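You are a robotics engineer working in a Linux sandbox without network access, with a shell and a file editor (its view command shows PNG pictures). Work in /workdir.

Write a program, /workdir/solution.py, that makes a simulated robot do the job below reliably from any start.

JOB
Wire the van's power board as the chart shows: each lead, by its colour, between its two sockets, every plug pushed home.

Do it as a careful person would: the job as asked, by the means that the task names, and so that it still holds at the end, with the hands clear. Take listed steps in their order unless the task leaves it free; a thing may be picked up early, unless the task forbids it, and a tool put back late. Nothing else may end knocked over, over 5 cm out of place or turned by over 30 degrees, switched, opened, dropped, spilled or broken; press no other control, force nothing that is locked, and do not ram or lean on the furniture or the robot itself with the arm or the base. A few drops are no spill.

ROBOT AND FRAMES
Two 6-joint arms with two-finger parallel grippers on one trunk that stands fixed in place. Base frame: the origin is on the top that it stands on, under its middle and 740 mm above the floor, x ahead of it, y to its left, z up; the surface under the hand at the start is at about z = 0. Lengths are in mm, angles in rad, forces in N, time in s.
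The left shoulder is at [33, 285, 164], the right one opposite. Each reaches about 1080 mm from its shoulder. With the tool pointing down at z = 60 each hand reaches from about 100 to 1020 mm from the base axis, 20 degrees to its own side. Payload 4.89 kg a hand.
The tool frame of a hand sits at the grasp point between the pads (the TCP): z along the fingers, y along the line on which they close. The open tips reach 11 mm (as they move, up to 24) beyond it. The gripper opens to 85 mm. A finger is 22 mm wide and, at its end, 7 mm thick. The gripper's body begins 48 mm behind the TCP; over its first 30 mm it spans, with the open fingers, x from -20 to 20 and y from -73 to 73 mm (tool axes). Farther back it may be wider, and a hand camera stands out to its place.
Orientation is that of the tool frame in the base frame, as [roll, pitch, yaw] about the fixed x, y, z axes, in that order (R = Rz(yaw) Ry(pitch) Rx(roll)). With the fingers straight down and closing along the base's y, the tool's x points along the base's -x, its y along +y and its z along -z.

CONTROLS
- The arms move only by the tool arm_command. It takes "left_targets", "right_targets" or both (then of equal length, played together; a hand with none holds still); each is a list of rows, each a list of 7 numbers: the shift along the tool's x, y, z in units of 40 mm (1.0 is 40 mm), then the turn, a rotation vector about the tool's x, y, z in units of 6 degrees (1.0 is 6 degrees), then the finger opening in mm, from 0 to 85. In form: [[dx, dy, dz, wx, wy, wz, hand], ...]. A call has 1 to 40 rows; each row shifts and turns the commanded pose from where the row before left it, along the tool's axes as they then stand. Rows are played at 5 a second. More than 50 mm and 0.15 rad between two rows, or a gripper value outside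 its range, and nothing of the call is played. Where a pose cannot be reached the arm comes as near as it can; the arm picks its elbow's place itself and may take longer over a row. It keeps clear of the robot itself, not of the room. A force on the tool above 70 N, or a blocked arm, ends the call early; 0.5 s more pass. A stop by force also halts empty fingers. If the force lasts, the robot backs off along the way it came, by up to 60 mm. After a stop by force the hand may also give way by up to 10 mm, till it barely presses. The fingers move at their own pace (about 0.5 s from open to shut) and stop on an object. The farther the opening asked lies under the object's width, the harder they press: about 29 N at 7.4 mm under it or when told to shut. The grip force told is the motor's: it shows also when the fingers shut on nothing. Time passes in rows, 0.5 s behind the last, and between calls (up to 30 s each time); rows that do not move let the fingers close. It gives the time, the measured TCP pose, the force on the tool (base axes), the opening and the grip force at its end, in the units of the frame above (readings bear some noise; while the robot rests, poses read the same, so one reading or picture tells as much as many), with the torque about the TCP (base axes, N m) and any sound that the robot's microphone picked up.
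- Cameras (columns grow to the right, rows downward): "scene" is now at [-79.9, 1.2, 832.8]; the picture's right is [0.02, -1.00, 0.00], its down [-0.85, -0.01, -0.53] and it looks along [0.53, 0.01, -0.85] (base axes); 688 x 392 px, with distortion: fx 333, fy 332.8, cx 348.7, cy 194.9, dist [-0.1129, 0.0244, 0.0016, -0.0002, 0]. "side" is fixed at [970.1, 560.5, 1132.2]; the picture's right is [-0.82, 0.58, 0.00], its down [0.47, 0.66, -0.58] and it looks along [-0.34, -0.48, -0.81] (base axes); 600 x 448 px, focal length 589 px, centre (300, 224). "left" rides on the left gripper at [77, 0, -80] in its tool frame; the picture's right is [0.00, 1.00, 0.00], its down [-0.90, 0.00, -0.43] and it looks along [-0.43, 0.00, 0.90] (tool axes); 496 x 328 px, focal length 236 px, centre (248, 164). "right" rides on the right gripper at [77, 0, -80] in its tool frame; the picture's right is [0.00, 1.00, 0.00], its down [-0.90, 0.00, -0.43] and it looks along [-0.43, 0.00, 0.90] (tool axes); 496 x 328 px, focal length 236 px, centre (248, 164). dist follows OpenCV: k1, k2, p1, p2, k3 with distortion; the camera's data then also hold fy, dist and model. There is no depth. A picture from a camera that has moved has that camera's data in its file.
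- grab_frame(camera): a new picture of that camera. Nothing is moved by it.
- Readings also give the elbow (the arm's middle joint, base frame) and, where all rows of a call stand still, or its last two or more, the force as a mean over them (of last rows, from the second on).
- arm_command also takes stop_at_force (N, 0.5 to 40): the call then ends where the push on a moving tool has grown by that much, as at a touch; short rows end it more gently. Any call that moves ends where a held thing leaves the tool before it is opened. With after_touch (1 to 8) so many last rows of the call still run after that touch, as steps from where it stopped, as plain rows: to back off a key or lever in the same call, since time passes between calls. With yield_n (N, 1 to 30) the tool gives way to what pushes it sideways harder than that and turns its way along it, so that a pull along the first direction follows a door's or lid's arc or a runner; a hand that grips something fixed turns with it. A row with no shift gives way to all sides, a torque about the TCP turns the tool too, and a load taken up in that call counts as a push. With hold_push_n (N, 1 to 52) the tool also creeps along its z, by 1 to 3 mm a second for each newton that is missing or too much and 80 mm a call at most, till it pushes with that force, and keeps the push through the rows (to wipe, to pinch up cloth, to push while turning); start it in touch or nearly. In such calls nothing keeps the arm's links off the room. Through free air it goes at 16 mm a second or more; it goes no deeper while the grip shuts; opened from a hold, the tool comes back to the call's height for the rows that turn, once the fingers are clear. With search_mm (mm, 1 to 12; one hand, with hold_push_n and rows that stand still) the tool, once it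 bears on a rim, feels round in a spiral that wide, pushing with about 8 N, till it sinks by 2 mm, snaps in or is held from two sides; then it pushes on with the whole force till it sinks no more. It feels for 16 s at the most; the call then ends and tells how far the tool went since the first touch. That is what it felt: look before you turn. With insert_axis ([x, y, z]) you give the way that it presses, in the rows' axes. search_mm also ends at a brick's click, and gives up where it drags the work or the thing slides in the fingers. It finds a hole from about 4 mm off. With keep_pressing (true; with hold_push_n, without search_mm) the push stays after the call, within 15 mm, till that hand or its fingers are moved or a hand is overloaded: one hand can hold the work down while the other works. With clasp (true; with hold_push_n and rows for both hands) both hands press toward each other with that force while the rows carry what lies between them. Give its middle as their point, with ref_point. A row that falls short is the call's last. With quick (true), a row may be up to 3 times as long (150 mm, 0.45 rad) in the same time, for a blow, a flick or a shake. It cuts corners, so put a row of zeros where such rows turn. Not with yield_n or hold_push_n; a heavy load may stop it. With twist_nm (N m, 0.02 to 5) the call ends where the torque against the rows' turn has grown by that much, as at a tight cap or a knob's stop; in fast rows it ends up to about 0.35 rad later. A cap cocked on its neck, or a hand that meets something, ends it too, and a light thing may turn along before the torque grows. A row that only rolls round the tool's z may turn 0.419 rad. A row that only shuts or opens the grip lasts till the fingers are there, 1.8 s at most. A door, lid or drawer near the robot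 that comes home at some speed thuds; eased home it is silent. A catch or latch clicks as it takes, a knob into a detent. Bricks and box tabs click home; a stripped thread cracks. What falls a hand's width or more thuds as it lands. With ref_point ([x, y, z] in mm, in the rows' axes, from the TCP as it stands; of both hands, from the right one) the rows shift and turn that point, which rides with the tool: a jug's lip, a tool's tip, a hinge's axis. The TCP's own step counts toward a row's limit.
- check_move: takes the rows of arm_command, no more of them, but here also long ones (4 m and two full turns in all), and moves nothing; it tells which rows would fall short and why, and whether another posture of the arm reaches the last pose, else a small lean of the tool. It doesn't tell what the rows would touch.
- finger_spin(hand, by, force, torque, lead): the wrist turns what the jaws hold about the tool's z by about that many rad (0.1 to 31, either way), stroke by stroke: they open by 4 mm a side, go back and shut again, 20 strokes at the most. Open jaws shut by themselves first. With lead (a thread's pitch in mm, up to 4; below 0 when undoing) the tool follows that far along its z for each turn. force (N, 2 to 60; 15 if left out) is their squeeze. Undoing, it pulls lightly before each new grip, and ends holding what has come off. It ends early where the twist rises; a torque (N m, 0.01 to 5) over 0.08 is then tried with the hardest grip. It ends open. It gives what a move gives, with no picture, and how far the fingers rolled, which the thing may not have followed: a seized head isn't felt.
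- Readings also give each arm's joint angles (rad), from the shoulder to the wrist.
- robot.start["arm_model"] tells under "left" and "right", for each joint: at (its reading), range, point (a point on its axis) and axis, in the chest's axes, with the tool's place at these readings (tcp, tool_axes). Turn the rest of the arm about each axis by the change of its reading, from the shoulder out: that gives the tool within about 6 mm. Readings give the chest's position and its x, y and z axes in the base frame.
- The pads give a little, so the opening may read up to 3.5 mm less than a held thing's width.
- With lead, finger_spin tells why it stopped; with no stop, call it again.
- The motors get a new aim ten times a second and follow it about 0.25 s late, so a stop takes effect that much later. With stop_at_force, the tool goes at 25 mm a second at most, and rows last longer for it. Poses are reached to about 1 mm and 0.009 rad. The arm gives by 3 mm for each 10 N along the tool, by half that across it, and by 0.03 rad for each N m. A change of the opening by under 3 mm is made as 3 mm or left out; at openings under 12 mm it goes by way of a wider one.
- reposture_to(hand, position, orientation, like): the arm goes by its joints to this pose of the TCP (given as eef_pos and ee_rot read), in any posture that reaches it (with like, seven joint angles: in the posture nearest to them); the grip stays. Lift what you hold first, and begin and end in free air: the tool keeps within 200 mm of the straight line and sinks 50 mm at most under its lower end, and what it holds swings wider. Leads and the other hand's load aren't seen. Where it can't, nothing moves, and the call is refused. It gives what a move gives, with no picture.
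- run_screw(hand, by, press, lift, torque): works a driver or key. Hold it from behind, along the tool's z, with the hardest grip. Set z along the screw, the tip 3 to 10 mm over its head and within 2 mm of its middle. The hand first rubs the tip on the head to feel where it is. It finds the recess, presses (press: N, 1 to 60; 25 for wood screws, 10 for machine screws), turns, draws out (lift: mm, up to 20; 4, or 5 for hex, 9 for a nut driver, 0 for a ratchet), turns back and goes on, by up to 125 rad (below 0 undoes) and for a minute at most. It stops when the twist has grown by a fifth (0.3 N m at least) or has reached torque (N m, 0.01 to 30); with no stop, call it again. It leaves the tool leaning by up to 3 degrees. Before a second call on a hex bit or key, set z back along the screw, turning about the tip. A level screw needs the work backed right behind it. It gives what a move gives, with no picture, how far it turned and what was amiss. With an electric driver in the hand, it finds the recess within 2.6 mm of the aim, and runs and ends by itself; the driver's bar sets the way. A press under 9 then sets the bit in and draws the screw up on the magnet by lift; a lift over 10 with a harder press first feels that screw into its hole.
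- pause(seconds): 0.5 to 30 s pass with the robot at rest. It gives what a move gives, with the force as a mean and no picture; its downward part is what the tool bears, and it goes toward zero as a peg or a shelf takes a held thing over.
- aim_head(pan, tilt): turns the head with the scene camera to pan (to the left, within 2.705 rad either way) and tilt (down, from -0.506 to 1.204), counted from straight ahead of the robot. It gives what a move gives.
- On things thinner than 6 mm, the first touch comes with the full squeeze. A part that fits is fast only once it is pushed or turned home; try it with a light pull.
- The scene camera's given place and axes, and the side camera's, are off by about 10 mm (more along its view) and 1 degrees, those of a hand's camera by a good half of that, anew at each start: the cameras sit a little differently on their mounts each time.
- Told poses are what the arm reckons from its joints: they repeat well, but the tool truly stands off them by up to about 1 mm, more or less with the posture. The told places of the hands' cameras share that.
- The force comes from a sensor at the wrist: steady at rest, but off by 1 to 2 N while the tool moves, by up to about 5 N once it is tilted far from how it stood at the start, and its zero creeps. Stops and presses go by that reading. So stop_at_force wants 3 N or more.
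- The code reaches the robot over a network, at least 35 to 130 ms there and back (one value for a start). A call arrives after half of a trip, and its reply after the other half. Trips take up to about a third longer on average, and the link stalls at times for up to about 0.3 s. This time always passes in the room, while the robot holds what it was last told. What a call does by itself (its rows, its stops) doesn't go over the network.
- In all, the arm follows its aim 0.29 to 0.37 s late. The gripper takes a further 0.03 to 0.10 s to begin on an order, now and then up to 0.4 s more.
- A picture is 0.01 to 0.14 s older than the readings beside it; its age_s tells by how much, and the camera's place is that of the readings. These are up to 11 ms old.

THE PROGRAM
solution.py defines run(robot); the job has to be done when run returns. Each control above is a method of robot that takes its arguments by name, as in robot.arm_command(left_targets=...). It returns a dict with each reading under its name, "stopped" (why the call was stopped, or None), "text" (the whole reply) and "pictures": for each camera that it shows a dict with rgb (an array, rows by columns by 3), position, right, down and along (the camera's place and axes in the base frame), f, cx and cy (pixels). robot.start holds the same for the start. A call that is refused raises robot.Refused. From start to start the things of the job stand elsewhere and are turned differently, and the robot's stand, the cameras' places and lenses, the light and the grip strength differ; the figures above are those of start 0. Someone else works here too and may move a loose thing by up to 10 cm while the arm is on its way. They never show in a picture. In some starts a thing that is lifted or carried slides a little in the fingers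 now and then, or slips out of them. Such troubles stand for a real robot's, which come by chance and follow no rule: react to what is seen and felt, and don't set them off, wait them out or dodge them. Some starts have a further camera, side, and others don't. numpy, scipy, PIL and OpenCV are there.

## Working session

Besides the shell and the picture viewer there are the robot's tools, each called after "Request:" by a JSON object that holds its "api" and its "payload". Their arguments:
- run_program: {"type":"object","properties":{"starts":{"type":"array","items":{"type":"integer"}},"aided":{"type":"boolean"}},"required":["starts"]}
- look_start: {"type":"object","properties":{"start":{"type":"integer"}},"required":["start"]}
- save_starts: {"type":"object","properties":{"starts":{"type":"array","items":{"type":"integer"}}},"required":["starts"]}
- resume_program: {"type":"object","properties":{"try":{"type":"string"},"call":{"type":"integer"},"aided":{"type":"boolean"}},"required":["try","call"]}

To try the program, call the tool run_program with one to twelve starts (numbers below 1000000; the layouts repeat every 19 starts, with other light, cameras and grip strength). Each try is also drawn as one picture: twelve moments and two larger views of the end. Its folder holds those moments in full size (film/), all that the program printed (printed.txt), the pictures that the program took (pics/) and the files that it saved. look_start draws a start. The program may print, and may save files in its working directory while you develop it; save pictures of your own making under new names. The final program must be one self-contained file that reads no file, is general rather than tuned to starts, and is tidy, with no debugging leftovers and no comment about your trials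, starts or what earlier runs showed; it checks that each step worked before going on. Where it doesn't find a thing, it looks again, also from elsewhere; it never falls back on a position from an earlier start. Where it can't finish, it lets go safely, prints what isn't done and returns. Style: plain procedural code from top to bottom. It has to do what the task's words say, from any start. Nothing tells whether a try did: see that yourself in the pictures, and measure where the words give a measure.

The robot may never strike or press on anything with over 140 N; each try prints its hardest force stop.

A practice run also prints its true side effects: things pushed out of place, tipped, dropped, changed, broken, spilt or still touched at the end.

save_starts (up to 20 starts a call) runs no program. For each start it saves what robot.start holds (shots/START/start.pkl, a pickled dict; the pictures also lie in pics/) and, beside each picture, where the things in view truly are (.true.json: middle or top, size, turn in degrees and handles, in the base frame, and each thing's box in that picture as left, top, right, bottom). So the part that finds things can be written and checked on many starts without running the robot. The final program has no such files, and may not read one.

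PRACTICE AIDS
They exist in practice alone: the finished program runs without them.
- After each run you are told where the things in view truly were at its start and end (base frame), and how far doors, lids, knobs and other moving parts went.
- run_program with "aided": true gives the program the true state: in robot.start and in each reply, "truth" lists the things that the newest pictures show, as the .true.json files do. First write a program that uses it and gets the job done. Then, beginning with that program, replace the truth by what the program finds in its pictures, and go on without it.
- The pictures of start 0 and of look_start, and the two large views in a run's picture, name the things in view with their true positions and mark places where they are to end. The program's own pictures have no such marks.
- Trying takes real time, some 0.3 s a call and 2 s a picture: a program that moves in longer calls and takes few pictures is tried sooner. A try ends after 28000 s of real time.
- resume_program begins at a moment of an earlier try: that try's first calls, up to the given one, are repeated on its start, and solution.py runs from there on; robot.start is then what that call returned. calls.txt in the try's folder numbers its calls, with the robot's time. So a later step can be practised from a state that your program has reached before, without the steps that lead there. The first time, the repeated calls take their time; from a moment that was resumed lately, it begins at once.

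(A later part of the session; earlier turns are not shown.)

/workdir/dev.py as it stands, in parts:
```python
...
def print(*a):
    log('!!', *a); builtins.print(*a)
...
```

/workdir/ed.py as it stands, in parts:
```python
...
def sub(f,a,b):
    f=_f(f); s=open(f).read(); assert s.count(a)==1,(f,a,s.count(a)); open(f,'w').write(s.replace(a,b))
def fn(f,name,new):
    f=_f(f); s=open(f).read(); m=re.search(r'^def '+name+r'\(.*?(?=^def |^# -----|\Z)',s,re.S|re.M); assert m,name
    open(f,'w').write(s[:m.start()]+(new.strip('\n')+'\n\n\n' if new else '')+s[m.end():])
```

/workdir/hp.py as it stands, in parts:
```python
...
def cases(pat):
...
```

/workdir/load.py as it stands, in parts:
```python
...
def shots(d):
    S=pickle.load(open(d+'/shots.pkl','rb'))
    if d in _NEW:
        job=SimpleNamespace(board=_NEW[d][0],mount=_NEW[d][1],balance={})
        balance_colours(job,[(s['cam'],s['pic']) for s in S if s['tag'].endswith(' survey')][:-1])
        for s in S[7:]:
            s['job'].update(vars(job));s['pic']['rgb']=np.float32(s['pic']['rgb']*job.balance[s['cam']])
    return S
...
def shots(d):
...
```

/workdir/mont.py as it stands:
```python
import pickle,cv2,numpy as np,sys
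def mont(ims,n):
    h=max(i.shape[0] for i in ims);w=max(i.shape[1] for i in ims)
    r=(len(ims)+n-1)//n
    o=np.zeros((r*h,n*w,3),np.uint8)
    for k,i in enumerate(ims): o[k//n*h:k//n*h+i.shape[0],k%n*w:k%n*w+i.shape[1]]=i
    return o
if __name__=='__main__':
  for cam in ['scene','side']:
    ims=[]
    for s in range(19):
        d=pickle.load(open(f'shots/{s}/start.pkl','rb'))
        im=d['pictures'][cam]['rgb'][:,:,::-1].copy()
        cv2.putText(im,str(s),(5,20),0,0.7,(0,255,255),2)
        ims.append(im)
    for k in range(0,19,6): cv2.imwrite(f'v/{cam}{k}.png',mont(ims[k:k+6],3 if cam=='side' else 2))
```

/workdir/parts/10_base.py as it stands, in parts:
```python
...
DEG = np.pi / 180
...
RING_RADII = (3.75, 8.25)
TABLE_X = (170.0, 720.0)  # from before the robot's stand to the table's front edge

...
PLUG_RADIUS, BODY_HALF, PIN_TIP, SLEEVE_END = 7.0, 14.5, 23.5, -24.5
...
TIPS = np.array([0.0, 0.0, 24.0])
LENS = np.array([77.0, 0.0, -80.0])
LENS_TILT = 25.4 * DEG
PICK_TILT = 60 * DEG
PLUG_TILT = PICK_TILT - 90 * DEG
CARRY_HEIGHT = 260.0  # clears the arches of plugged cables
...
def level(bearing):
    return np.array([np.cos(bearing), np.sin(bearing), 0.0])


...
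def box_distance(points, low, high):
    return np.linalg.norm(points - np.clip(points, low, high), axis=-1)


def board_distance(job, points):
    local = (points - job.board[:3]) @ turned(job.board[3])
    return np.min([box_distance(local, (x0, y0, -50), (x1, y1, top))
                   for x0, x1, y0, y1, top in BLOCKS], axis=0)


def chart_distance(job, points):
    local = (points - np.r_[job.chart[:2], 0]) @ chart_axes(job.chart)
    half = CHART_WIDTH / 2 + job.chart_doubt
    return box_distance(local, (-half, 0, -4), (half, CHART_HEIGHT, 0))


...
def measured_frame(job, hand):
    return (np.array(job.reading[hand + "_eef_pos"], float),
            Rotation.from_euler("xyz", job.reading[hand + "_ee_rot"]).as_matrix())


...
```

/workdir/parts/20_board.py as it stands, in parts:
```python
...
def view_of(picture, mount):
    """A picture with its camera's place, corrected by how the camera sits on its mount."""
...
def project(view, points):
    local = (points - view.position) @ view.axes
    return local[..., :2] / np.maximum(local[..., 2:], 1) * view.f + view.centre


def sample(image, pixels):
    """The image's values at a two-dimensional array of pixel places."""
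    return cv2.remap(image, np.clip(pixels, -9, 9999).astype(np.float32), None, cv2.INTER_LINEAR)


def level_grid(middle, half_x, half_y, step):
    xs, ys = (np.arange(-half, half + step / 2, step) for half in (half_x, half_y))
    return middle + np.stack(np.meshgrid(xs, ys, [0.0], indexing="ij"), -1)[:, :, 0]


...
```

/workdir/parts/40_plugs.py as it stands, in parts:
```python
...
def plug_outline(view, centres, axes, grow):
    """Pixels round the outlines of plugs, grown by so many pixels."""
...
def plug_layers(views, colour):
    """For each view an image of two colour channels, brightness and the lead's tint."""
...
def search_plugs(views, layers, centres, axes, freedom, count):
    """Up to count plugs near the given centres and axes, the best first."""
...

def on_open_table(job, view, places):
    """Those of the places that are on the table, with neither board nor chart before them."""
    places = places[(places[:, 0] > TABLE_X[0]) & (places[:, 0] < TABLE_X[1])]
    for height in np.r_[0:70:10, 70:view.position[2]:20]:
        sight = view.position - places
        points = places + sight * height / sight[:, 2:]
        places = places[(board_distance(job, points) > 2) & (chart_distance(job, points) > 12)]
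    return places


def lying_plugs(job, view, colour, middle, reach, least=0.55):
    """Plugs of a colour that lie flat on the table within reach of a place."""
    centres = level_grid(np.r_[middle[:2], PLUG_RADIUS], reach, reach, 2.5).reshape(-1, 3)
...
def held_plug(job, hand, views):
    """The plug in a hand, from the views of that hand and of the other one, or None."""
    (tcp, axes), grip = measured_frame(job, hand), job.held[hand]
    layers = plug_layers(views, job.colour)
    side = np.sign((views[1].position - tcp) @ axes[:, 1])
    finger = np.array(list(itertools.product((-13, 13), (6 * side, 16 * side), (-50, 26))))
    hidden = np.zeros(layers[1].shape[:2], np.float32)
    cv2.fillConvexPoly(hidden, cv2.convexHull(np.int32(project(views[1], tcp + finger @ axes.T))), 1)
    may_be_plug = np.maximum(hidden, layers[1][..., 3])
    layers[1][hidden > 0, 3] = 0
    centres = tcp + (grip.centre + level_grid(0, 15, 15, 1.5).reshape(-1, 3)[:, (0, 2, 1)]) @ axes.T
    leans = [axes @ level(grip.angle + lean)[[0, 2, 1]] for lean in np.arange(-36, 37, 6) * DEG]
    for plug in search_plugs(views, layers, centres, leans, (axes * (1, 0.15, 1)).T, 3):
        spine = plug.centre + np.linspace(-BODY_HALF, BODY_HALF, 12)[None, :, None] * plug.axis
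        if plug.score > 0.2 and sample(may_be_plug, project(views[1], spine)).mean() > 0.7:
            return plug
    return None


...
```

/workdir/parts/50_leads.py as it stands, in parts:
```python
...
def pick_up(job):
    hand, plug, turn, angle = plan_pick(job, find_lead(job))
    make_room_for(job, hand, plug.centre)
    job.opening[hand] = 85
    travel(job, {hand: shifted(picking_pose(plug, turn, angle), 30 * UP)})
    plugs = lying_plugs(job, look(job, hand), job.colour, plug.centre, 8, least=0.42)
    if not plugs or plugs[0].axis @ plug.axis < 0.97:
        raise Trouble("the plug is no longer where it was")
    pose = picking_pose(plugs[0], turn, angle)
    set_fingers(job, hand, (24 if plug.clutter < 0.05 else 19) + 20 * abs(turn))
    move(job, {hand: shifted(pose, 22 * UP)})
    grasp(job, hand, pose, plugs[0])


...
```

```bash
cd /workdir && cat parts/60_insert.py parts/70_run.py; cat dev.py build.sh
```

```text
# ---------------------------------------------------------------- plugging in

def plugging_pose(job, hand, name, yaw, height):
    """The pose that holds a plug upright with its pin's tip at a height over a socket."""
    grip = job.held.get(hand, SimpleNamespace(centre=TIPS, angle=PICK_TILT))
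    return pose_with(grip_point(grip, PIN_TIP), on_board(job, SOCKETS[name]) + height * UP,
                     yaw, grip.angle - np.pi / 2)


def working_yaws(job, hand, name):
    """The yaws at which a hand has room to work at a socket, the most comfortable first."""
    socket = on_board(job, SOCKETS[name])
    yaws = np.pi - SIDE[hand] * np.array([60, 80, 40, 100, 120, 20, 140, 0, 160]) * DEG
    return [yaw for yaw in yaws
            if all(clearance(job, {hand: np.r_[socket + height * UP, yaw, tilt]}) > 4
                   for height, tilt in ((14, PLUG_TILT), (200, PLUG_TILT), (28, 0)))]


def watching_poses(hand, over):
    """Poses from which the other hand sees the side of this hand's plug, past its own fingers."""
    for swing, side in itertools.product((100, 85, 115, 130), (SIDE[hand], -SIDE[hand])):
        yield pose_with(np.array([0, 100 * side, 85]), over[:3], over[3] + side * swing * DEG, PLUG_TILT)


def plan_plugging(job, hand, name):
    """Poses with the plug high over its socket and the other hand watching it, or None."""
    for height, yaw in itertools.product((CARRY_HEIGHT, 220), working_yaws(job, hand, name)):
        home = plugging_pose(job, hand, name, yaw, -10)
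        for watch in watching_poses(hand, raised(home, height)):
            goals = {hand: raised(home, height), OTHER[hand]: watch}
            down = {**goals, hand: home}
            if min(clearance(job, down), slack(job, down)) > 0 and find_way(job, goals):
                return goals
    return None


def fit_for_plugging(grip):
    """Whether a plug stands well enough out of the fingers to be pushed in."""
    ahead = (grip.centre - TIPS) @ (grip_point(grip, 1) - grip.centre)
    return 46 * DEG < grip.angle < 95 * DEG and -10 < ahead < 11 and grip.misses < 2


def beyond(change, doubt):
    """The part of a measured change that is more than the measure's doubt."""
    return change * (1 - doubt / max(np.linalg.norm(change), doubt))


def measure_grip(job, hand):
    """Look how the plug sits in the fingers, in case it has slid."""
    plug = held_plug(job, hand, [look(job, hand), look(job, OTHER[hand])])
    if plug is None:
        return
    grip, seen = job.held[hand], grip_on(job, hand, plug)
    pin = grip_point(grip, PIN_TIP)
    log("   seen-believed", seen.centre - grip.centre, "pin", grip_point(seen, PIN_TIP) - pin, "angle %.0f>%.0f" % (grip.angle / DEG, seen.angle / DEG), plug.scores * 100)
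    pin += beyond(grip_point(seen, PIN_TIP) - pin, 1.5)
    grip.angle += beyond(seen.angle - grip.angle, 6 * DEG)
    grip.centre = grip.centre + pin - grip_point(grip, PIN_TIP)


def offset_from(job, hand, tool_point, name):
    """Where a point of the tool frame is, from the mouth of a socket."""
    tcp, axes = measured_frame(job, hand)
    return tcp + axes @ tool_point - on_board(job, SOCKETS[name])


def feel(job, hand, shift):
    """Shift the hand a little and give the force on it once it rests."""
    play(job, [{**job.pose, hand: shifted(job.pose[hand], shift)}] * 2, [hand])
    return np.array(job.reading[hand + "_ft_force"])


def relax(job, hand):
    feel(job, hand, 0.9 * (measured_frame(job, hand)[0] - job.aim[hand][0]))


def wiggle(job, hand):
    """Sway the hand to all sides, to free a plug that is wedged aslant."""
    pose = job.pose[hand]
    sways = [(4, 0, 0), (-3, 0, 0), (0, 0, 0), (0, 2.5, 0), (0, -2.5, 0), (0, 0, 0)]
    move(job, *({hand: shifted(pose, turned(pose[3]) @ sway)} for sway in sways), step=1.3)


def press(job, hand, limit):
    """Push down by small steps, giving way sideways; tell whether the pin went into the hole."""
    zero, force, heights, job.snapped = feel(job, hand, 0 * UP), 0 * UP, [], False
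    for _ in range(30):
        seated = job.snapped
        force = feel(job, hand, np.r_[0.15 * force[:2], -1.6]) - zero
        log("push", np.r_[0, 0, measured_frame(job, hand)[0][2] - (heights or [measured_frame(job, hand)[0][2]])[0]], force)
        if force[2] > 2:
            heights.append(measured_frame(job, hand)[0][2])
        sunk = heights[0] - heights[-1] if heights else 0
        if force[2] > (11 if seated or sunk < 0.6 else limit):
            break
    relax(job, hand)
    return job.snapped or sunk > 1.5


def sweep_socket(job, hand, name, hover):
    """Circle with the pin just over the board, to push aside cables that the plug would pinch."""
    foot, stations = on_board(job, SOCKETS[name]) + 9 * UP, []
    for bearing in hover[3] + np.arange(-180, 181, 30) * DEG:
        shifts = [radius * level(bearing) for radius in range(30 if job.retries[name] else 22, 0, -2)]
        stations += [{hand: shifted(hover, shift)} for shift in shifts
                     if board_distance(job, foot + shift) > PLUG_RADIUS + 0.5
                     and clearance(job, {hand: shifted(hover, shift)}) > 0][:1]
    if move(job, *stations, {hand: hover}, step=5, stop_at_force=5):
        move(job, {hand: shifted(job.pose[hand], 4 * UP)}, {hand: shifted(hover, 4 * UP)}, step=5)


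def start_plug(job, hand, name, yaw):
    """Feel for the hole with the pin, and push as hard as the grip can hold."""
    move(job, {hand: plugging_pose(job, hand, name, yaw, 16)}, step=25, eased=True)
    check_grips(job)
    true_up(job, hand)
    hover = plugging_pose(job, hand, name, yaw, 1.5)
    if move(job, {hand: hover}, step=3, stop_at_force=6):
        hover = shifted(job.pose[hand], 3 * UP)
    sweep_socket(job, hand, name, hover)
    offsets = [np.array([ahead, aside, 0]) for aside in (0, 1.4, -1.4) for ahead in (0, 1.7, -1.7, 3.4, -3.4)]
    for offset in sorted(offsets, key=lambda offset: np.hypot(offset[0], 1.6 * offset[1])):
        move(job, {hand: raised(job.pose[hand], hover[2])}, {hand: shifted(hover, turned(yaw) @ offset)}, step=2)
        entered = press(job, hand, 0.65 * job.reading[hand + "_gripper_force"])
        note(job, "in" if entered else "out", hand, name)
        if entered:
            return True
        check_grips(job)
    return False


def press_on_shoulder(job, hand, name, yaw):
    """Push a plug that stands part way in its socket home, with the finger tips on its top."""
    before, above = job.pose[hand], np.r_[on_board(job, SOCKETS[name]) + 39 * UP, yaw, 0]
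    move(job, {hand: above}, step=4)
    set_fingers(job, hand, 8)
    zero, force = feel(job, hand, 0 * UP), 0 * UP
    limit = 45 if job.retries[name] > 1 else 28
    while not job.snapped and force[2] < limit and job.pose[hand][2] > above[2] - 38:
        force = feel(job, hand, np.r_[-0.7 * offset_from(job, hand, TIPS, name)[:2] + 0.05 * force[:2], -2.5]) - zero
        log("push", offset_from(job, hand, TIPS, name) - (0, 0, 38), force)
        if force[2] > 20 and not job.snapped:
            wiggle(job, hand)
    for _ in range(2):
        force = feel(job, hand, np.r_[0.25 * force[:2], 0]) - zero
        log("push", offset_from(job, hand, TIPS, name) - (0, 0, 38), force)
    relax(job, hand)
    set_fingers(job, hand, 24)
    move(job, {hand: before}, step=4)


def plug_in(job, hand, name, goals):
    travel(job, goals, step=30)
    check_grips(job)
    measure_grip(job, hand)
    yaw = goals[hand][3]
    if not fit_for_plugging(job.held[hand]):
        raise Trouble("the plug has slid in the fingers")
    if not start_plug(job, hand, name, yaw):
        job.held[hand].misses += 1
        raise Trouble("the pin did not find " + name)
    del job.held[hand]
    job.plugged[name] = job.colour
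    set_fingers(job, hand, 24)
    if not job.snapped:
        press_on_shoulder(job, hand, name, yaw)
    if not sits_flush(job, look(job, hand), name) or not job.snapped:
        job.loose.add(name)
        job.retries[name] += 1
    move(job, {hand: shifted(job.pose[hand], 25 * UP + 20 * level(yaw))}, step=10)
    if name in job.loose:
        raise Trouble("the plug did not go home in " + name)


def pull_out(job, hand, name, goals):
    """Take the plug that stands in a socket and draw it out."""
    plug = SimpleNamespace(centre=on_board(job, SOCKETS[name]) + BODY_HALF * UP, axis=-UP)
    job.opening[hand], yaw = 26, goals[hand][3]
    travel(job, goals, step=30)
    move(job, {hand: facing_pose(plug.centre, yaw, 20, 45)}, step=25, eased=True)
    move(job, {hand: facing_pose(plug.centre, yaw, 20, 8)}, step=5, stop_at_force=8)
    grasp(job, hand, facing_pose(plug.centre, yaw, -3), plug)
    del job.plugged[name]
    job.loose.discard(name)
    zero, force = feel(job, hand, 0 * UP), 0 * UP
    while job.pose[hand][2] < plug.centre[2] + 25:
        force = feel(job, hand, np.r_[0.15 * force[:2], 2.5]) - zero
        log("push", offset_from(job, hand, TIPS, name) - (0, 0, 14.5), force)


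def unplug(job, name):
    """Take a plug back out of its socket with a free hand."""
    for hand in nearer_first(job, on_board(job, SOCKETS[name])):
        goals = None if hand in job.held else plan_plugging(job, hand, name)
        if goals:
            return pull_out(job, hand, name, goals)
    raise Trouble("there is no room at " + name)


# ---------------------------------------------------------------- the job

def plug_next(job, free):
    """Plug a held plug into a free socket, leaving the other hand one that it can reach."""
    pairs = list(itertools.product(job.held, free))
    middle = np.mean([SOCKETS[name][1] for name in free])
    pairs.sort(key=lambda pair: (SIDE[pair[0]] * (SOCKETS[pair[1]][1] - middle) < 0, abs(SOCKETS[pair[1]][1])))
    for hand, name in pairs:
        if all(working_yaws(job, OTHER[hand], other) for other in free if other != name):
            goals = plan_plugging(job, hand, name)
            if goals:
                return plug_in(job, hand, name, goals)
    for grip in job.held.values():
        grip.misses += 1
    raise Trouble("there is no room at " + " or ".join(free))


def next_step(job):
    """Do the one thing that brings the lead in hand nearer to being wired."""
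    for hand in HANDS:
        lift_clear(job, hand)
    check_grips(job)
    ends = job.wiring[job.colour]
    free = [name for name in ends if name not in job.plugged]
    loose = [name for name in ends if name in job.loose]
    askew = [hand for hand, grip in job.held.items() if not fit_for_plugging(grip)]
    if loose:
        unplug(job, loose[0])
    elif len(job.held) == len(free) and not askew:
        plug_next(job, free)
    elif len(job.held) == 2:
        let_hang(job, askew[0])
    elif len(free) == 1:
        unplug(job, *plugged_ends(job))
    elif job.held:
        take_free_plug(job)
    else:
        pick_up(job)


def is_wired(job, colour):
    return all(name in job.plugged and name not in job.loose for name in job.wiring[colour])


def let_go(job):
    """Lower what the hands hold as far as there is room, and open them there."""
    while job.held:
        lower = {hand: shifted(job.pose[hand], -20 * UP) for hand in job.held}
        if not way_is_clear(job, [lower]) or move(job, lower, step=4, stop_at_force=5):
            job.held = {}
            for hand in lower:
                set_fingers(job, hand, 30)


def wire_lead(job, colour):
    """Wire one lead; after too many setbacks, leave it for later."""
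    job.colour, setbacks = colour, 0
    for _ in range(36):
        if is_wired(job, colour) or (setbacks > 5 and not job.held):
            break
        try:
            next_step(job)
        except Trouble as trouble:
            print(f"{colour} lead: {trouble}")
            setbacks += 1
    let_go(job)


def check_board(job):
    """Strike the sockets that show empty from the list of plugged ones."""
    for hand in HANDS:
        lift_clear(job, hand)
    for side in (1, -1):
        view = look_down(job, on_board(job, (0, 60 * side, 40)), 330)
        for name in list(job.plugged) if view else ():
            if ring_scores(view, on_board(job, SOCKETS[name]), 2, 2, 0.25).max() > 0.6:
                print(f"{job.plugged.pop(name)} lead: it has come out of {name}")


def wiring_order(job):
    """Far leads first, but none whose slack would come down on a socket that is still needed."""
    ends = {colour: np.array([SOCKETS[name] for name in names]) for colour, names in job.wiring.items()}
    waiting = sorted(COLOURS, key=lambda colour: -ends[colour][:, 0].sum())
    while waiting:
        needed, rooms = np.vstack([ends[colour] for colour in waiting]), []
        for a, b in (ends[colour] for colour in waiting):
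            tips = (a + b) / 2 + np.outer((LOOP_REACH, -LOOP_REACH), unit(np.cross(b - a, UP)))
            rooms.append(min(30, np.linalg.norm((tips[:, None] - needed)[..., :2], axis=2).min()))
        yield waiting.pop(np.argmax(rooms))


def run(robot):
    job = new_job(robot)
    try:
        survey(job)
        for _ in range(3):
            for colour in wiring_order(job):
                wire_lead(job, colour)
            check_board(job)
            if all(is_wired(job, colour) for colour in COLOURS):
                break
        for hand in HANDS:
            travel(job, {hand: rest_pose(job, hand)})
    except Trouble as trouble:
        print(f"Stopped: {trouble}")
    missing = [colour for colour in COLOURS if not job.wiring or not is_wired(job, colour)]
    print("Not wired: " + ", ".join(missing) if missing else "All leads are wired.")



# ================= DEV =================
import pickle, time, traceback, builtins
np.set_printoptions(suppress=True, precision=1, linewidth=200)
SHOTS = []; LOG = open('log.txt', 'w'); T0 = time.time(); NC = [0]; JOB = [None]
def log(*a):
    j = JOB[0]
    builtins.print(f"[c{NC[0]} t{j.reading['time'] if j else 0:.0f}]", *a, file=LOG, flush=True)
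def print(*a):
    log('!!', *a); builtins.print(*a)
def state(job): return pickle.loads(pickle.dumps({k: v for k, v in vars(job).items() if k not in ('robot', 'reading', 'overviews')}))
STATES = {}
class Spy:
    def __init__(s, r): s.r = r; s.start = r.start; s.Refused = r.Refused
    def __getattr__(s, n):
        def f(**k):
            job = JOB[0]
            if job and NC[0] in STATES:
                old = STATES[NC[0]]; STATES[NC[0]] = {**state(job), **{q: old[q] for q in ('pose', 'aim', 'opening')}}
            r = getattr(s.r, n)(**k); NC[0] += 1
            if job: STATES[NC[0]] = state(job)
            if n == 'grab_frame':
                c = k['camera']
                SHOTS.append(dict(tag=f'{job.colour} ' + '>'.join(STACK[-1:]), cam=c, pic=r['pictures'][c], truth=r.get('truth'), call=NC[0], job=state(job),
                                  last={k: v for k, v in job.reading.items() if k not in ('pictures', 'text', 'truth')}))
                for h, g in job.held.items():
                    tcp, ax = measured_frame(job, h)
                    for t in r.get('truth') or []:
                        if t['name'] == job.colour + ' plug' and np.linalg.norm(t['centre'] - tcp) < 50:
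                            e = (t['centre'] - tcp) @ ax - g.centre
                            if np.linalg.norm(e) > 2.5 or STACK[-1:] == ['measure_grip'] and c == h: log('   true-believed grip', h, e, 'tilt', t.get('tilt'), 'shot', len(SHOTS) - 1)
            else:
                for l in r['text'].splitlines():
                    if l.startswith('heard') or 'out of reach' in l: log('  ', l[:150])
                if r['stopped']: log('   STOP', r['stopped'][:80], [f.name for f in traceback.extract_stack()[-5:-3]])
            return r
        return f
STACK = []
def spy(name):
    g = globals()[name]
    def f(job, *a, **k):
        STACK.append(name)
        if name not in ('start_plug', 'find_lead', 'measure_grip', 'grasp', 'sweep_socket'): log(name, job.colour, *[x for x in a if isinstance(x, str)], 'shot', len(SHOTS))
        if name == 'grasp': e0 = measured_frame(job, a[0])[0] - job.aim[a[0]][0]
        try: return g(job, *a, **k)
        finally:
            STACK.pop()
            if name == 'grasp': log('   grasp', a[0], 'width', job.reading[a[0] + '_gripper_width'], job.reading[a[0] + '_gripper_force'], 'at', a[1][:3], a[1][3:] / DEG, 'err', e0, measured_frame(job, a[0])[0] - job.aim[a[0]][0])
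    globals()[name] = f
for n_ in 'survey pick_up take_free_plug let_hang plug_in grasp measure_grip start_plug press_on_shoulder pull_out find_lead survey_table unplug lay_down sweep_socket check_board'.split():
    if n_ in globals(): spy(n_)
def note(job, what, hand, name):
    log('  ', what, offset_from(job, hand, grip_point(job.held[hand], PIN_TIP), name), 'F', np.array(job.reading[hand + '_ft_force']), 'w', job.reading[hand + '_gripper_width'])
_plan_pick = plan_pick
def plan_pick(job, plugs):
    log('   plugs', *[f'{p.centre[:2]} s{p.score:.2f} c{p.clutter:.2f}' for p in plugs]); return _plan_pick(job, plugs)
_hanging_plug = hanging_plug
def hanging_plug(views, colour, middle, reach):
    p = _hanging_plug(views, colour, middle, reach)
    if p: log('   hangs', p.centre - middle, p.axis[:2] / DEG, p.scores * 100)
    return p
_new_job, _run = new_job, run
def new_job(robot):
    JOB[0] = _new_job(robot); return JOB[0]
def run(robot):
    try: _run(Spy(robot))
    except Exception: log(traceback.format_exc()); builtins.print(traceback.format_exc()[-200:])
    finally:
        log('END real', int(time.time() - T0))
        pickle.dump(SHOTS, open('shots.pkl', 'wb')); pickle.dump(STATES, open('states.pkl', 'wb'))
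#!/bin/sh
cd /workdir
if [ "$1" = final ]; then cat parts/*.py > solution.py; else cat parts/*.py dev.py $1 > solution.py; fi
python -m py_compile solution.py
```

```bash
cd /workdir && cat ed.py load.py lyt.py reg.py hptest.py feet.py
```

```text
import re,glob
def _f(k): return glob.glob(f'/workdir/parts/{k}*.py')[0] if isinstance(k,int) else k
def sub(f,a,b):
    f=_f(f); s=open(f).read(); assert s.count(a)==1,(f,a,s.count(a)); open(f,'w').write(s.replace(a,b))
def fn(f,name,new):
    f=_f(f); s=open(f).read(); m=re.search(r'^def '+name+r'\(.*?(?=^def |^# -----|\Z)',s,re.S|re.M); assert m,name
    open(f,'w').write(s[:m.start()]+(new.strip('\n')+'\n\n\n' if new else '')+s[m.end():])
import glob,pickle,time,json,sys
for f in sorted(glob.glob('/workdir/parts/*.py')): exec(open(f).read())
np.set_printoptions(suppress=True,precision=2,linewidth=200)
from mont import mont
def J(s): return new_job(SimpleNamespace(start=pickle.load(open(f'/workdir/shots/{s%19}/start.pkl','rb'))))
import os
_NEW=pickle.load(open('/workdir/newcal.pkl','rb'))
def shots(d):
    S=pickle.load(open(d+'/shots.pkl','rb'))
    if d in _NEW:
        job=SimpleNamespace(board=_NEW[d][0],mount=_NEW[d][1],balance={})
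        balance_colours(job,[(s['cam'],s['pic']) for s in S if s['tag'].endswith(' survey')][:-1])
        for s in S[7:]:
            s['job'].update(vars(job));s['pic']['rgb']=np.float32(s['pic']['rgb']*job.balance[s['cam']])
    return S
AUG=os.environ.get('AUG','')
_shots=shots
def shots(d):
    S=_shots(d);r=np.random.default_rng(0)
    for s in S[7:]:
        x=np.float32(s['pic']['rgb'])
        if AUG=='hi': x=np.minimum(x*min(1.4,200/np.median(S[9]['pic']['rgb']) if s is S[7] else G),255) if 0 else x
        if s is S[7]: G=np.median(S[9]['pic']['rgb'])
        if AUG=='hi': x=np.minimum(x*min(1.25,195/G)+8,255)
        if AUG=='lo': x=np.maximum(cv2.GaussianBlur(x,(0,0),.9)*max(.7,80/G)+r.normal(0,2.5,x.shape),0)
        s['pic']['rgb']=np.float32(x)
    return S
# lying plugs: true score vs best false score in overviews
exec(open('load.py').read())
TS={};FS={};bad=[]
for d in sorted(sum((glob.glob(p) for p in sys.argv[1].split()),[])):
    S=shots(d);O=[s for s in S if s['tag'].endswith('survey_table')][:int(sys.argv[2])]
    for c in COLOURS:
        t,f=[0],[(0,)]
        for s in O:
            job=SimpleNamespace(**s['job']);v=view_of(s['pic'],job.mount[s['cam']])
            tr=[q['centre'] for o in O for q in o['truth'] if q['name']==c+' plug']
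            for p in lying_plugs(job,v,c,v.position,260,.1):
                if not tr or min(np.linalg.norm(p.centre-q) for q in tr)<25: t.append(p.score)
                else: f.append((round(float(p.score),2),d[5:],tuple(p.centre[:2].round().tolist())))
        TS.setdefault(c,[]).append((round(float(max(t)),2),d[5:]));FS.setdefault(c,[]).append(max(f))
for c in COLOURS: print(c,sorted(TS[c])[:2],'F',sorted(FS[c])[-1:])
# regression of lying/hanging detection on saved shots
exec(open('load.py').read())
bad=[];n=0;SC={};HS={};T=[]
for d in sorted(glob.glob(sys.argv[1])):
  S=shots(d);i=0
  while i<len(S):
    s=S[i];job=SimpleNamespace(**s['job'])
    V=lambda k:view_of(S[k]['pic'],job.mount[S[k]['cam']])
    if s['tag'].endswith('find_lead'):
        v=V(i);mid=v.position+v.axes@(0,-.17,1)*v.position[2]/-(v.axes@(0,-.17,1))[2];P=lying_plugs(job,v,job.colour,mid,130);n+=1
        SC.setdefault(job.colour,[]).extend(p.score for p in P)
        tr=[t['centre'] for t in s['truth'] or [] if t['name']==job.colour+' plug']
        if len(P)!=2 or (tr and max(min(np.linalg.norm(p.centre-t) for t in tr) for p in P)>2.5): bad.append((d[5:],i,job.colour,[(p.centre[:2],round(p.score,2)) for p in P],tr))
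    if s['tag'].endswith('take_free_plug') and i+2<len(S) and S[i+2]['tag']==s['tag']:
        p=S[i+2]['job']['pose'][s['cam']]; spot=p[:3]-25*level(p[3])
        t=time.time();a=hanging_plug([V(i),V(i+1)],job.colour,spot,70);T.append(time.time()-t)
        b=hanging_plug([V(i),V(i+1),V(i+2)],job.colour,a.centre,6) if a else None
        if not b or np.linalg.norm(b.centre-spot)>3: bad.append((d[5:],i,job.colour,'hang',b and b.centre-spot))
        else: HS.setdefault(job.colour,[]).append(b.scores.min())
        i+=2
    i+=1
print(n,{c:round(float(min(v)),2) for c,v in SC.items()},{c:round(float(min(v)),2) for c,v in HS.items()},'max t',max(T));print(*bad,sep='\n')
exec(open('hp.py').read())
C=cases(sys.argv[1]);E=[];o=[]
for c in C:
    p=held_plug(c.job,c.h,c.views);g=c.job.held[c.h]
    if p is None: o.append(c.name+' none');continue
    s=grip_on(c.job,c.h,p);ch=grip_point(s,PIN_TIP)-grip_point(g,PIN_TIP)
    tc=(c.truth['centre']-c.tcp)@c.ax if c.truth else None
    if c.truth: E.append(np.r_[(s.centre-tc)[[0,2]],abs(s.angle-g.angle)/DEG-c.truth.get('tilt',0)])
    if np.linalg.norm(ch)>4 or abs(s.angle-g.angle)>9*DEG: o.append(f"{c.name} {c.job.colour[:2]} c{(s.centre-g.centre)[[0,2]].round(1)} a{(s.angle-g.angle)/DEG:.0f} s{p.score:.2f}"+(f" T{(tc-g.centre)[[0,2]].round(1)} {c.truth.get('tilt')}" if c.truth else ''))
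E=np.array(E);print(len(E),E.mean(0),E.std(0),np.abs(E).max(0));print(' | '.join(o))
# feet.py 'glob' [cols]: close-ups of plug feet after release -> v/a.png
exec(open('load.py').read())
def feet(pats):
  for d in sorted(sum((glob.glob(p) for p in pats.split()),[])):
    for s in shots(d):
        if not s['tag'].endswith('plug_in'): continue
        job=SimpleNamespace(**s['job']);v=view_of(s['pic'],job.mount[s['cam']]);job.reading=s['last']
        n=min(job.plugged,key=lambda n:np.linalg.norm(on_board(job,SOCKETS[n])-job.pose[s['cam']][:3]));P=on_board(job,SOCKETS[n])
        dz=[t['centre'][2]-SOCKETS[n][2]-15-(SOCKETS[n][2]>60) for t in s['truth'] or [] if 'plug' in t['name'] and np.linalg.norm((t['centre']-P)[:2])<8]
        yield d,s,job,v,n,P,dz
if __name__=='__main__' and sys.argv[0]=='feet.py':
    ims=[];cols=int(sys.argv[2]);k=min(5,1800/cols/56)
    for d,s,job,v,n,P,dz in feet(sys.argv[1]):
        c=project(v,P)
        im=cv2.resize(cv2.getRectSubPix(v.rgb[:,:,::-1].copy(),(56,50),(float(c[0]),float(c[1])+4)),None,fx=k,fy=k,interpolation=cv2.INTER_CUBIC)
        im=(255*(im[::-1,::-1]/255.)**.7).astype(np.uint8);cv2.putText(im,f"{d[6:8]}_{d[14:]} {n[:3]} {dz and int(dz[0])}",(2,11),0,.4,(0,255,255),1);ims.append(im)
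    cv2.imwrite('v/a.png',mont(ims,cols))
```

```bash
cd /workdir && cat > fp.py <<'E'
exec(open('load.py').read())
ims=[]
for d,c in (('025_start3','white'),('025_start14','white'),('025_start13','yellow'),('025_start14','yellow'),('025_start10','orange')):
    S=shots('runs/'+d);O=[s for s in S if s['tag'].endswith('survey_table')][:4]
    tr=[q['centre'] for o in O for q in o['truth'] if q['name']==c+' plug']
    best=None
    for s in O:
        job=SimpleNamespace(**s['job']);v=view_of(s['pic'],job.mount[s['cam']])
        for p in lying_plugs(job,v,c,v.position,260,.1):
            if tr and min(np.linalg.norm(p.centre-q) for q in tr)>25 and (best is None or p.score>best[0]): best=(p.score,v,p)
    if best and best[0]>.45:
        sc,v,p=best;im=np.clip(v.rgb,0,255).astype(np.uint8)[:,:,::-1].copy()
        for q in plug_outline(v,p.centre[None],p.axis[None],2)[0]: cv2.circle(im,tuple(int(x) for x in q),1,(0,0,255),-1)
        cv2.putText(im,f'{d} {c} {sc:.2f} {p.centre[:2].round()}',(2,12),0,.45,(0,255,255),1);ims.append(im)
cv2.imwrite('v/a.png',mont(ims,2))
E
python fp.py
```

```text
(no output)
```

View /workdir/v/a.png

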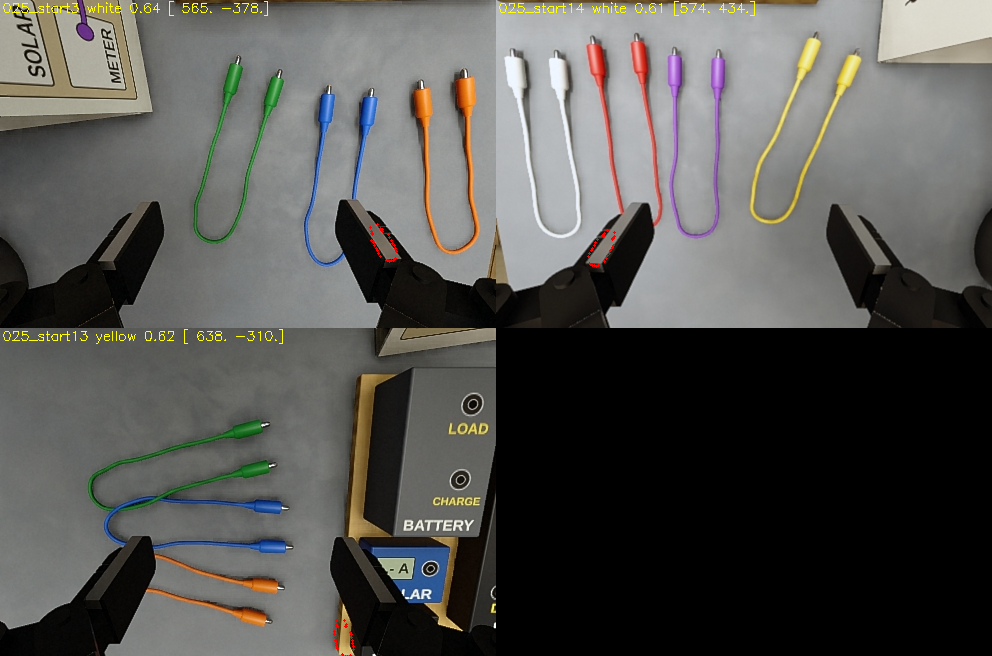

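```bash
cd /workdir && cat > e.py <<'E'
exec(open('ed.py').read())
sub(1,'TABLE_X = (170.0, 720.0)','TABLE_X = (170.0, 695.0)')
sub(1,'LENS_TILT = 25.4 * DEG\n','LENS_TILT = 25.4 * DEG\nOPEN_PADS = ((75, 20), (175, 130))  # corners of where they show, in pixels to either side and down from the middle\n')
fn(4,'on_open_table','''
def on_open_table(job, view, places):
    """Those of the places that are on the table, with no finger, board or chart before them."""
    aside, down = (project(view, places) - view.centre).T
    places = places[(box_distance(np.c_[np.abs(aside), down], *OPEN_PADS) > 0)
                    & (places[:, 0] > TABLE_X[0]) & (places[:, 0] < TABLE_X[1])]
    for height in np.r_[0:70:10, 70:view.position[2]:20]:
        sight = view.position - places
        points = places + sight * height / sight[:, 2:]
        places = places[(board_distance(job, points) > PLUG_RADIUS) & (chart_distance(job, points) > 12)]
    return places
''')
sub(5,'least=0.42','least=0.3')
sub(4,'''        if plug.score > 0.2 and sample(may_be_plug, project(views[1], spine)).mean() > 0.7:''','''        centred = abs((plug.centre - tcp) @ axes[:, 1]) < 2.5
        if centred and plug.score > 0.2 and sample(may_be_plug, project(views[1], spine)).mean() > 0.7:''')
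E
python e.py; (python lyt.py 'runs/025*' 4 > o1.txt &  AUG=hi python lyt.py 'runs/025*' 4 > o2.txt; wait); cat o1.txt o2.txt
```

```text
red [(0.76, '025_start14'), (0.77, '025_start11')] F [(0,)]
orange [(0.63, '025_start14'), (0.68, '025_start12')] F [(0,)]
yellow [(0.71, '025_start14'), (0.75, '025_start12')] F [(0,)]
green [(0.74, '025_start12'), (0.74, '025_start14')] F [(0,)]
blue [(0.69, '025_start12'), (0.69, '025_start14')] F [(0,)]
purple [(0.73, '025_start11'), (0.74, '025_start14')] F [(0,)]
white [(0.65, '025_start14'), (0.71, '025_start11')] F [(0.6, '025_start13', (651.0, -584.0))]
red [(0.75, '025_start14'), (0.76, '025_start11')] F [(0,)]
orange [(0.42, '025_start14'), (0.67, '025_start12')] F [(0.51, '025_start12', (702.0, 245.0))]
yellow [(0.67, '025_start14'), (0.74, '025_start11')] F [(0.17, '025_start14', (644.0, -243.0))]
green [(0.74, '025_start12'), (0.74, '025_start14')] F [(0,)]
blue [(0.66, '025_start14'), (0.68, '025_start12')] F [(0,)]
purple [(0.72, '025_start11'), (0.72, '025_start14')] F [(0,)]
white [(0.0, '025_start14'), (0.65, '025_start11')] F [(0.6, '025_start13', (651.0, -584.0))]
```

```bash
cd /workdir && (python reg.py 'runs/025*' > o1.txt 2>&1 &  python hptest.py 'runs/025*' > o2.txt 2>&1; wait); cut -c1-1500 o1.txt o2.txt
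```

```text
82 {'purple': 0.73, 'green': 0.74, 'yellow': 0.61, 'orange': 0.7, 'blue': 0.69, 'white': 0.64, 'red': 0.76} {'purple': 0.67, 'green': 0.61, 'yellow': 0.66, 'orange': 0.65, 'blue': 0.61, 'white': 0.43, 'red': 0.62} max t 8.791341304779053
('025_start1', 28, 'green', 'hang', None)
('025_start12', 28, 'green', 'hang', None)
('025_start13', 42, 'yellow', 'hang', array([-2.01,  2.77,  0.95]))
('025_start14', 150, 'white', [], [[642.0, 236.0, 7.0], [598.0, 238.0, 7.0]])
('025_start14', 151, 'white', [], [[642.0, 236.0, 7.0], [598.0, 238.0, 7.0]])
('025_start14', 152, 'white', [], [[642.0, 236.0, 7.0], [598.0, 238.0, 7.0]])
('025_start14', 153, 'white', [], [[642.0, 236.0, 7.0], [598.0, 238.0, 7.0]])
('025_start14', 154, 'white', [], [[642.0, 236.0, 7.0], [598.0, 238.0, 7.0]])
('025_start14', 155, 'white', [], [[642.0, 236.0, 7.0], [598.0, 238.0, 7.0]])
('025_start18', 50, 'orange', 'hang', None)
110 [-1.28 -0.52  1.58] [4.2  2.61 4.21] [16.62 13.78 17.76]
025_12:75 wh c[-16.4  -6.9] a14 s0.45 T[-0.6  1.1] 1 | 025_12:90 wh c[-16.7  -6.8] a19 s0.45 T[-0.5  1.2] 1 | 025_12:95 wh c[-16.6  -7.1] a19 s0.45 T[-0.8  2.2] 1 | 025_12:100 wh c[-16.4  -7. ] a18 s0.44 T[-0.1  1.4] 1 | 025_12:105 wh c[-16.8  -7.3] a18 s0.45 T[-0.6  1.6] 2 | 025_12:115 wh c[-17.7  -8.3] a16 s0.44 T[-1.1  1.3] 1 | 025_12:120 wh c[-17.2  -8.4] a16 s0.44 T[-1.1  1.5] 1 | 025_12:127 wh c[ 2.1 -0. ] a-19 s0.45 T[ 2.6 -0.3] 18 | 025_13:62 or c[0.5 4.7] a-6 s0.65 T[0.5 4.8] 6 | 025_13:100 re c[ 0.6 -1.3] a-17 s0.57 T[ 0.6 -1.1] 15 | 025_14:250 wh c[-17.1 -12.1] a17 s0.49 T[-0.8  1.6] 1 | 025_18:56 or c[-0.5  4.5] a1 s0.65 T[-0.8  3.3] 2 | 025_18:58 or c[ 2.8 -1.7] a-17 s0.62 T[ 2.2 -2.1] 18 | 025_9:42 ye c[0.4 4.9] a-4 s0.61 T[0.7 4.7] 2
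```

```bash
cd /workdir && cat hp.py; grep -n "hanging plug\|hangs" runs/025_start1/log.txt | head -5; grep -n "hanging plug" runs/025_start12/log.txt runs/025_start18/log.txt; cat > fp.py <<'E'
exec(open('hp.py').read())
C=cases('runs/025_start1[24]');ims=[]
for c in C:
    if c.name in('025_12:75','025_14:250'):
        p=held_plug(c.job,c.h,c.views);print(p.scores,(p.centre-c.tcp)@c.ax)
        for v in c.views:
            im=np.clip(v.rgb,0,255).astype(np.uint8)[:,:,::-1].copy();m=project(v,c.tcp+c.ax@TIPS)
            im=cv2.resize(cv2.getRectSubPix(im,(140,120),tuple(map(float,m))),None,fx=3,fy=3,interpolation=cv2.INTER_CUBIC)
            for q in plug_outline(v,p.centre[None],p.axis[None],0)[0]: cv2.circle(im,tuple(int(x) for x in (q-m+(70,60))*3),1,(0,0,255),-1)
            ims.append(im)
cv2.imwrite('v/a.png',mont(ims,4))
E
python fp.py
```

```text
exec(open('load.py').read())
import os
def cases(pat):
    out=[]
    for d in sorted(glob.glob(pat)):
        S=shots(d);i=0
        while i<len(S)-1:
            s=S[i]
            if s['tag'].endswith('measure_grip'):
                job=SimpleNamespace(**s['job']);job.reading=s['last'];h=s['cam']
                tcp,ax=measured_frame(job,h)
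                tr=[t for q in S[i:i+2] for t in q['truth'] or [] if t['name']==job.colour+' plug' and np.linalg.norm(t['centre']-tcp)<50]
                out.append(SimpleNamespace(name=f'{d[5:].replace("_start","_")}:{i}',job=job,h=h,views=[view_of(q['pic'],job.mount[q['cam']]) for q in S[i:i+2]],tcp=tcp,ax=ax,truth=tr[0] if tr else None));i+=1
            i+=1
    return out
def tile(c,plugs,size=240):
    ims=[]
    for v,n in zip(c.views,(110,80)):
        m=project(v,c.tcp+c.ax@TIPS);k=size/n
        im=cv2.resize(cv2.getRectSubPix(v.rgb[:,:,::-1].copy(),(n,n),(float(m[0]),float(m[1]))),(size,size),interpolation=cv2.INTER_CUBIC)
        im=(255*(im/255.)**.6).astype(np.uint8)
        for (ce,a),col in zip(plugs,((0,255,255),(255,0,255))):
            for p in np.vstack([plug_outline(v,ce[None],a[None],0)[0],project(v,ce+PIN_TIP*a)]):
                cv2.circle(im,tuple(int(round(x)) for x in (p-m)*k+size/2-.5),1,col,-1)
        ims.append(im)
    im=np.hstack(ims);cv2.putText(im,c.name,(3,12),0,.45,(0,255,0),1);return im
def believed(c):
    g=c.job.held[c.h];return c.tcp+c.ax@g.centre,c.ax@(grip_point(g,1)-g.centre)
7:[c45 t105]    hangs [-0.4  0.2 -2.8] [-0.7  3.4] [74.3 74.8]
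8:[c47 t107]    hangs [-0.  0. -0.] [-0.8  3.7] [74.3 74.9 81.4]
45:[c118 t259]    hangs [ 9.7 11.1 22.9] [ 2.  -4.7] [79.9 76.9]
46:[c120 t262]    hangs [ 0.1 -0.2 -0.1] [ 1.5 -4.2] [79.8 76.8 79.7]
50:[c131 t280]    hangs [-35.5  24.8  -1.1] [11.7 10.7] [79.7 74.6]
runs/025_start18/log.txt:150:[c308 t620] !! orange lead: the hanging plug has moved
[0.39 0.51] [-16.8    0.43  17.09]
[0.46 0.53] [-17.08   0.2   11.91]
```

View /workdir/v/a.png

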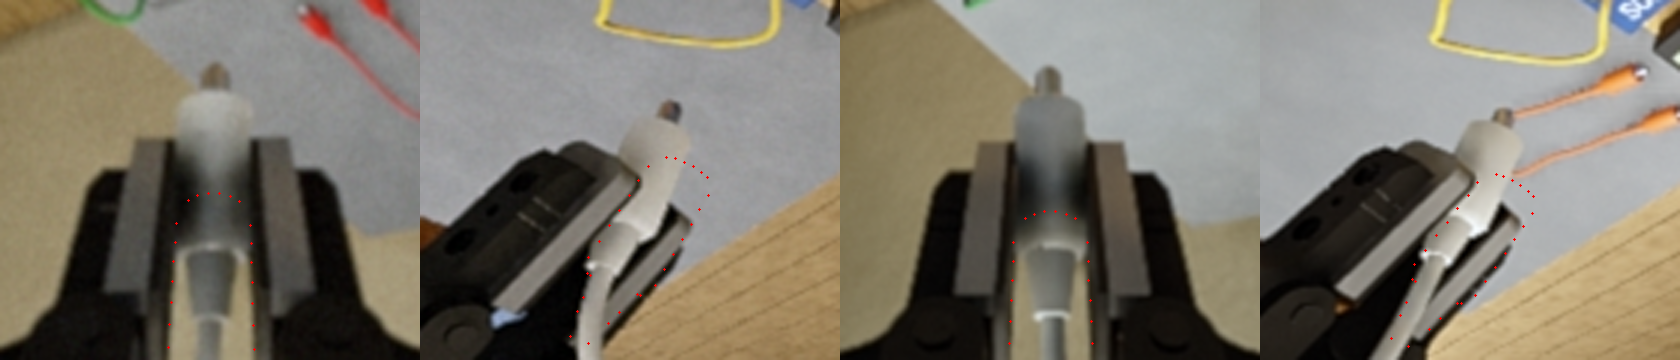

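```bash
cd /workdir && cat > e.py <<'E'
exec(open('ed.py').read())
fn(4,'held_plug','''
def held_plug(job, hand, views):
    """The plug in a hand, from the views of that hand and of the other one, or None."""
    (tcp, axes), grip = measured_frame(job, hand), job.held[hand]
    layers = plug_layers(views, job.colour)
    side = np.sign((views[1].position - tcp) @ axes[:, 1])
    finger = np.array(list(itertools.product((-13, 13), (6 * side, 16 * side), (-50, 26))))
    hidden = np.zeros(layers[1].shape[:2], np.float32)
    cv2.fillConvexPoly(hidden, cv2.convexHull(np.int32(project(views[1], tcp + finger @ axes.T))), 1)
    may_be_plug = np.maximum(hidden, layers[1][..., 3])
    layers[1][hidden > 0, 3] = 0
    leans = [axes @ level(grip.angle + lean)[[0, 2, 1]] for lean in np.arange(-36, 37, 6) * DEG]
    plugs = []
    for reach, count in ((3, 1), (15, 3)):
        centres = tcp + (grip.centre + level_grid(0, reach, reach, 1.5).reshape(-1, 3)[:, (0, 2, 1)]) @ axes.T
        plugs += search_plugs(views, layers, centres, leans, (axes * (1, 0.15, 1)).T, count)
    expected = tcp + axes @ grip.centre
    for plug in sorted(plugs, key=lambda plug: 0.005 * np.linalg.norm(plug.centre - expected) - plug.score):
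        spine = plug.centre + np.linspace(-BODY_HALF, BODY_HALF, 12)[None, :, None] * plug.axis
        gripped = np.sum(box_distance((spine - tcp) @ axes, (-11, -2.5, -14), (11, 2.5, TIPS[2])) == 0) > 1
        if gripped and plug.score > 0.2 and sample(may_be_plug, project(views[1], spine)).mean() > 0.7:
            return plug
    return None
''')
E
python e.py; (python hptest.py 'runs/025*' > o2.txt 2>&1 & python hptest.py 'runs/014*' > o1.txt 2>&1; wait); cut -c1-1500 o1.txt o2.txt
```

```text
102 [-0.2   0.19  0.45] [0.65 0.7  1.53] [2.96 4.77 9.25]
014_13:87 or c[4.3 3.8] a-21 s0.66 T[4.4 3.9] 21 | 014_7:37 bl c[-1.5  0.3] a-13 s0.47 | 014_7:69 wh c[-3.7  4.1] a-9 s0.38 T[-0.7 -0.7] 0 | 014_7:71 wh c[-2.   3.7] a2 s0.45 T[-1.   2.5] 4 | 014_8:38 bl c[-1.   4.5] a2 s0.59
110 [-0.14  0.22  0.4 ] [0.55 0.56 1.24] [1.43 1.97 4.19]
025_12:127 wh c[ 2.1 -0. ] a-19 s0.45 T[ 2.6 -0.3] 18 | 025_13:62 or c[0.5 4.7] a-6 s0.65 T[0.5 4.8] 6 | 025_13:100 re c[ 0.6 -1.3] a-17 s0.57 T[ 0.6 -1.1] 15 | 025_18:56 or c[-0.5  4.4] a1 s0.65 T[-0.8  3.3] 2 | 025_18:58 or c[ 2.8 -1.7] a-17 s0.62 T[ 2.2 -2.1] 18 | 025_9:42 ye c[0.4 4.9] a-4 s0.61 T[0.7 4.7] 2
```

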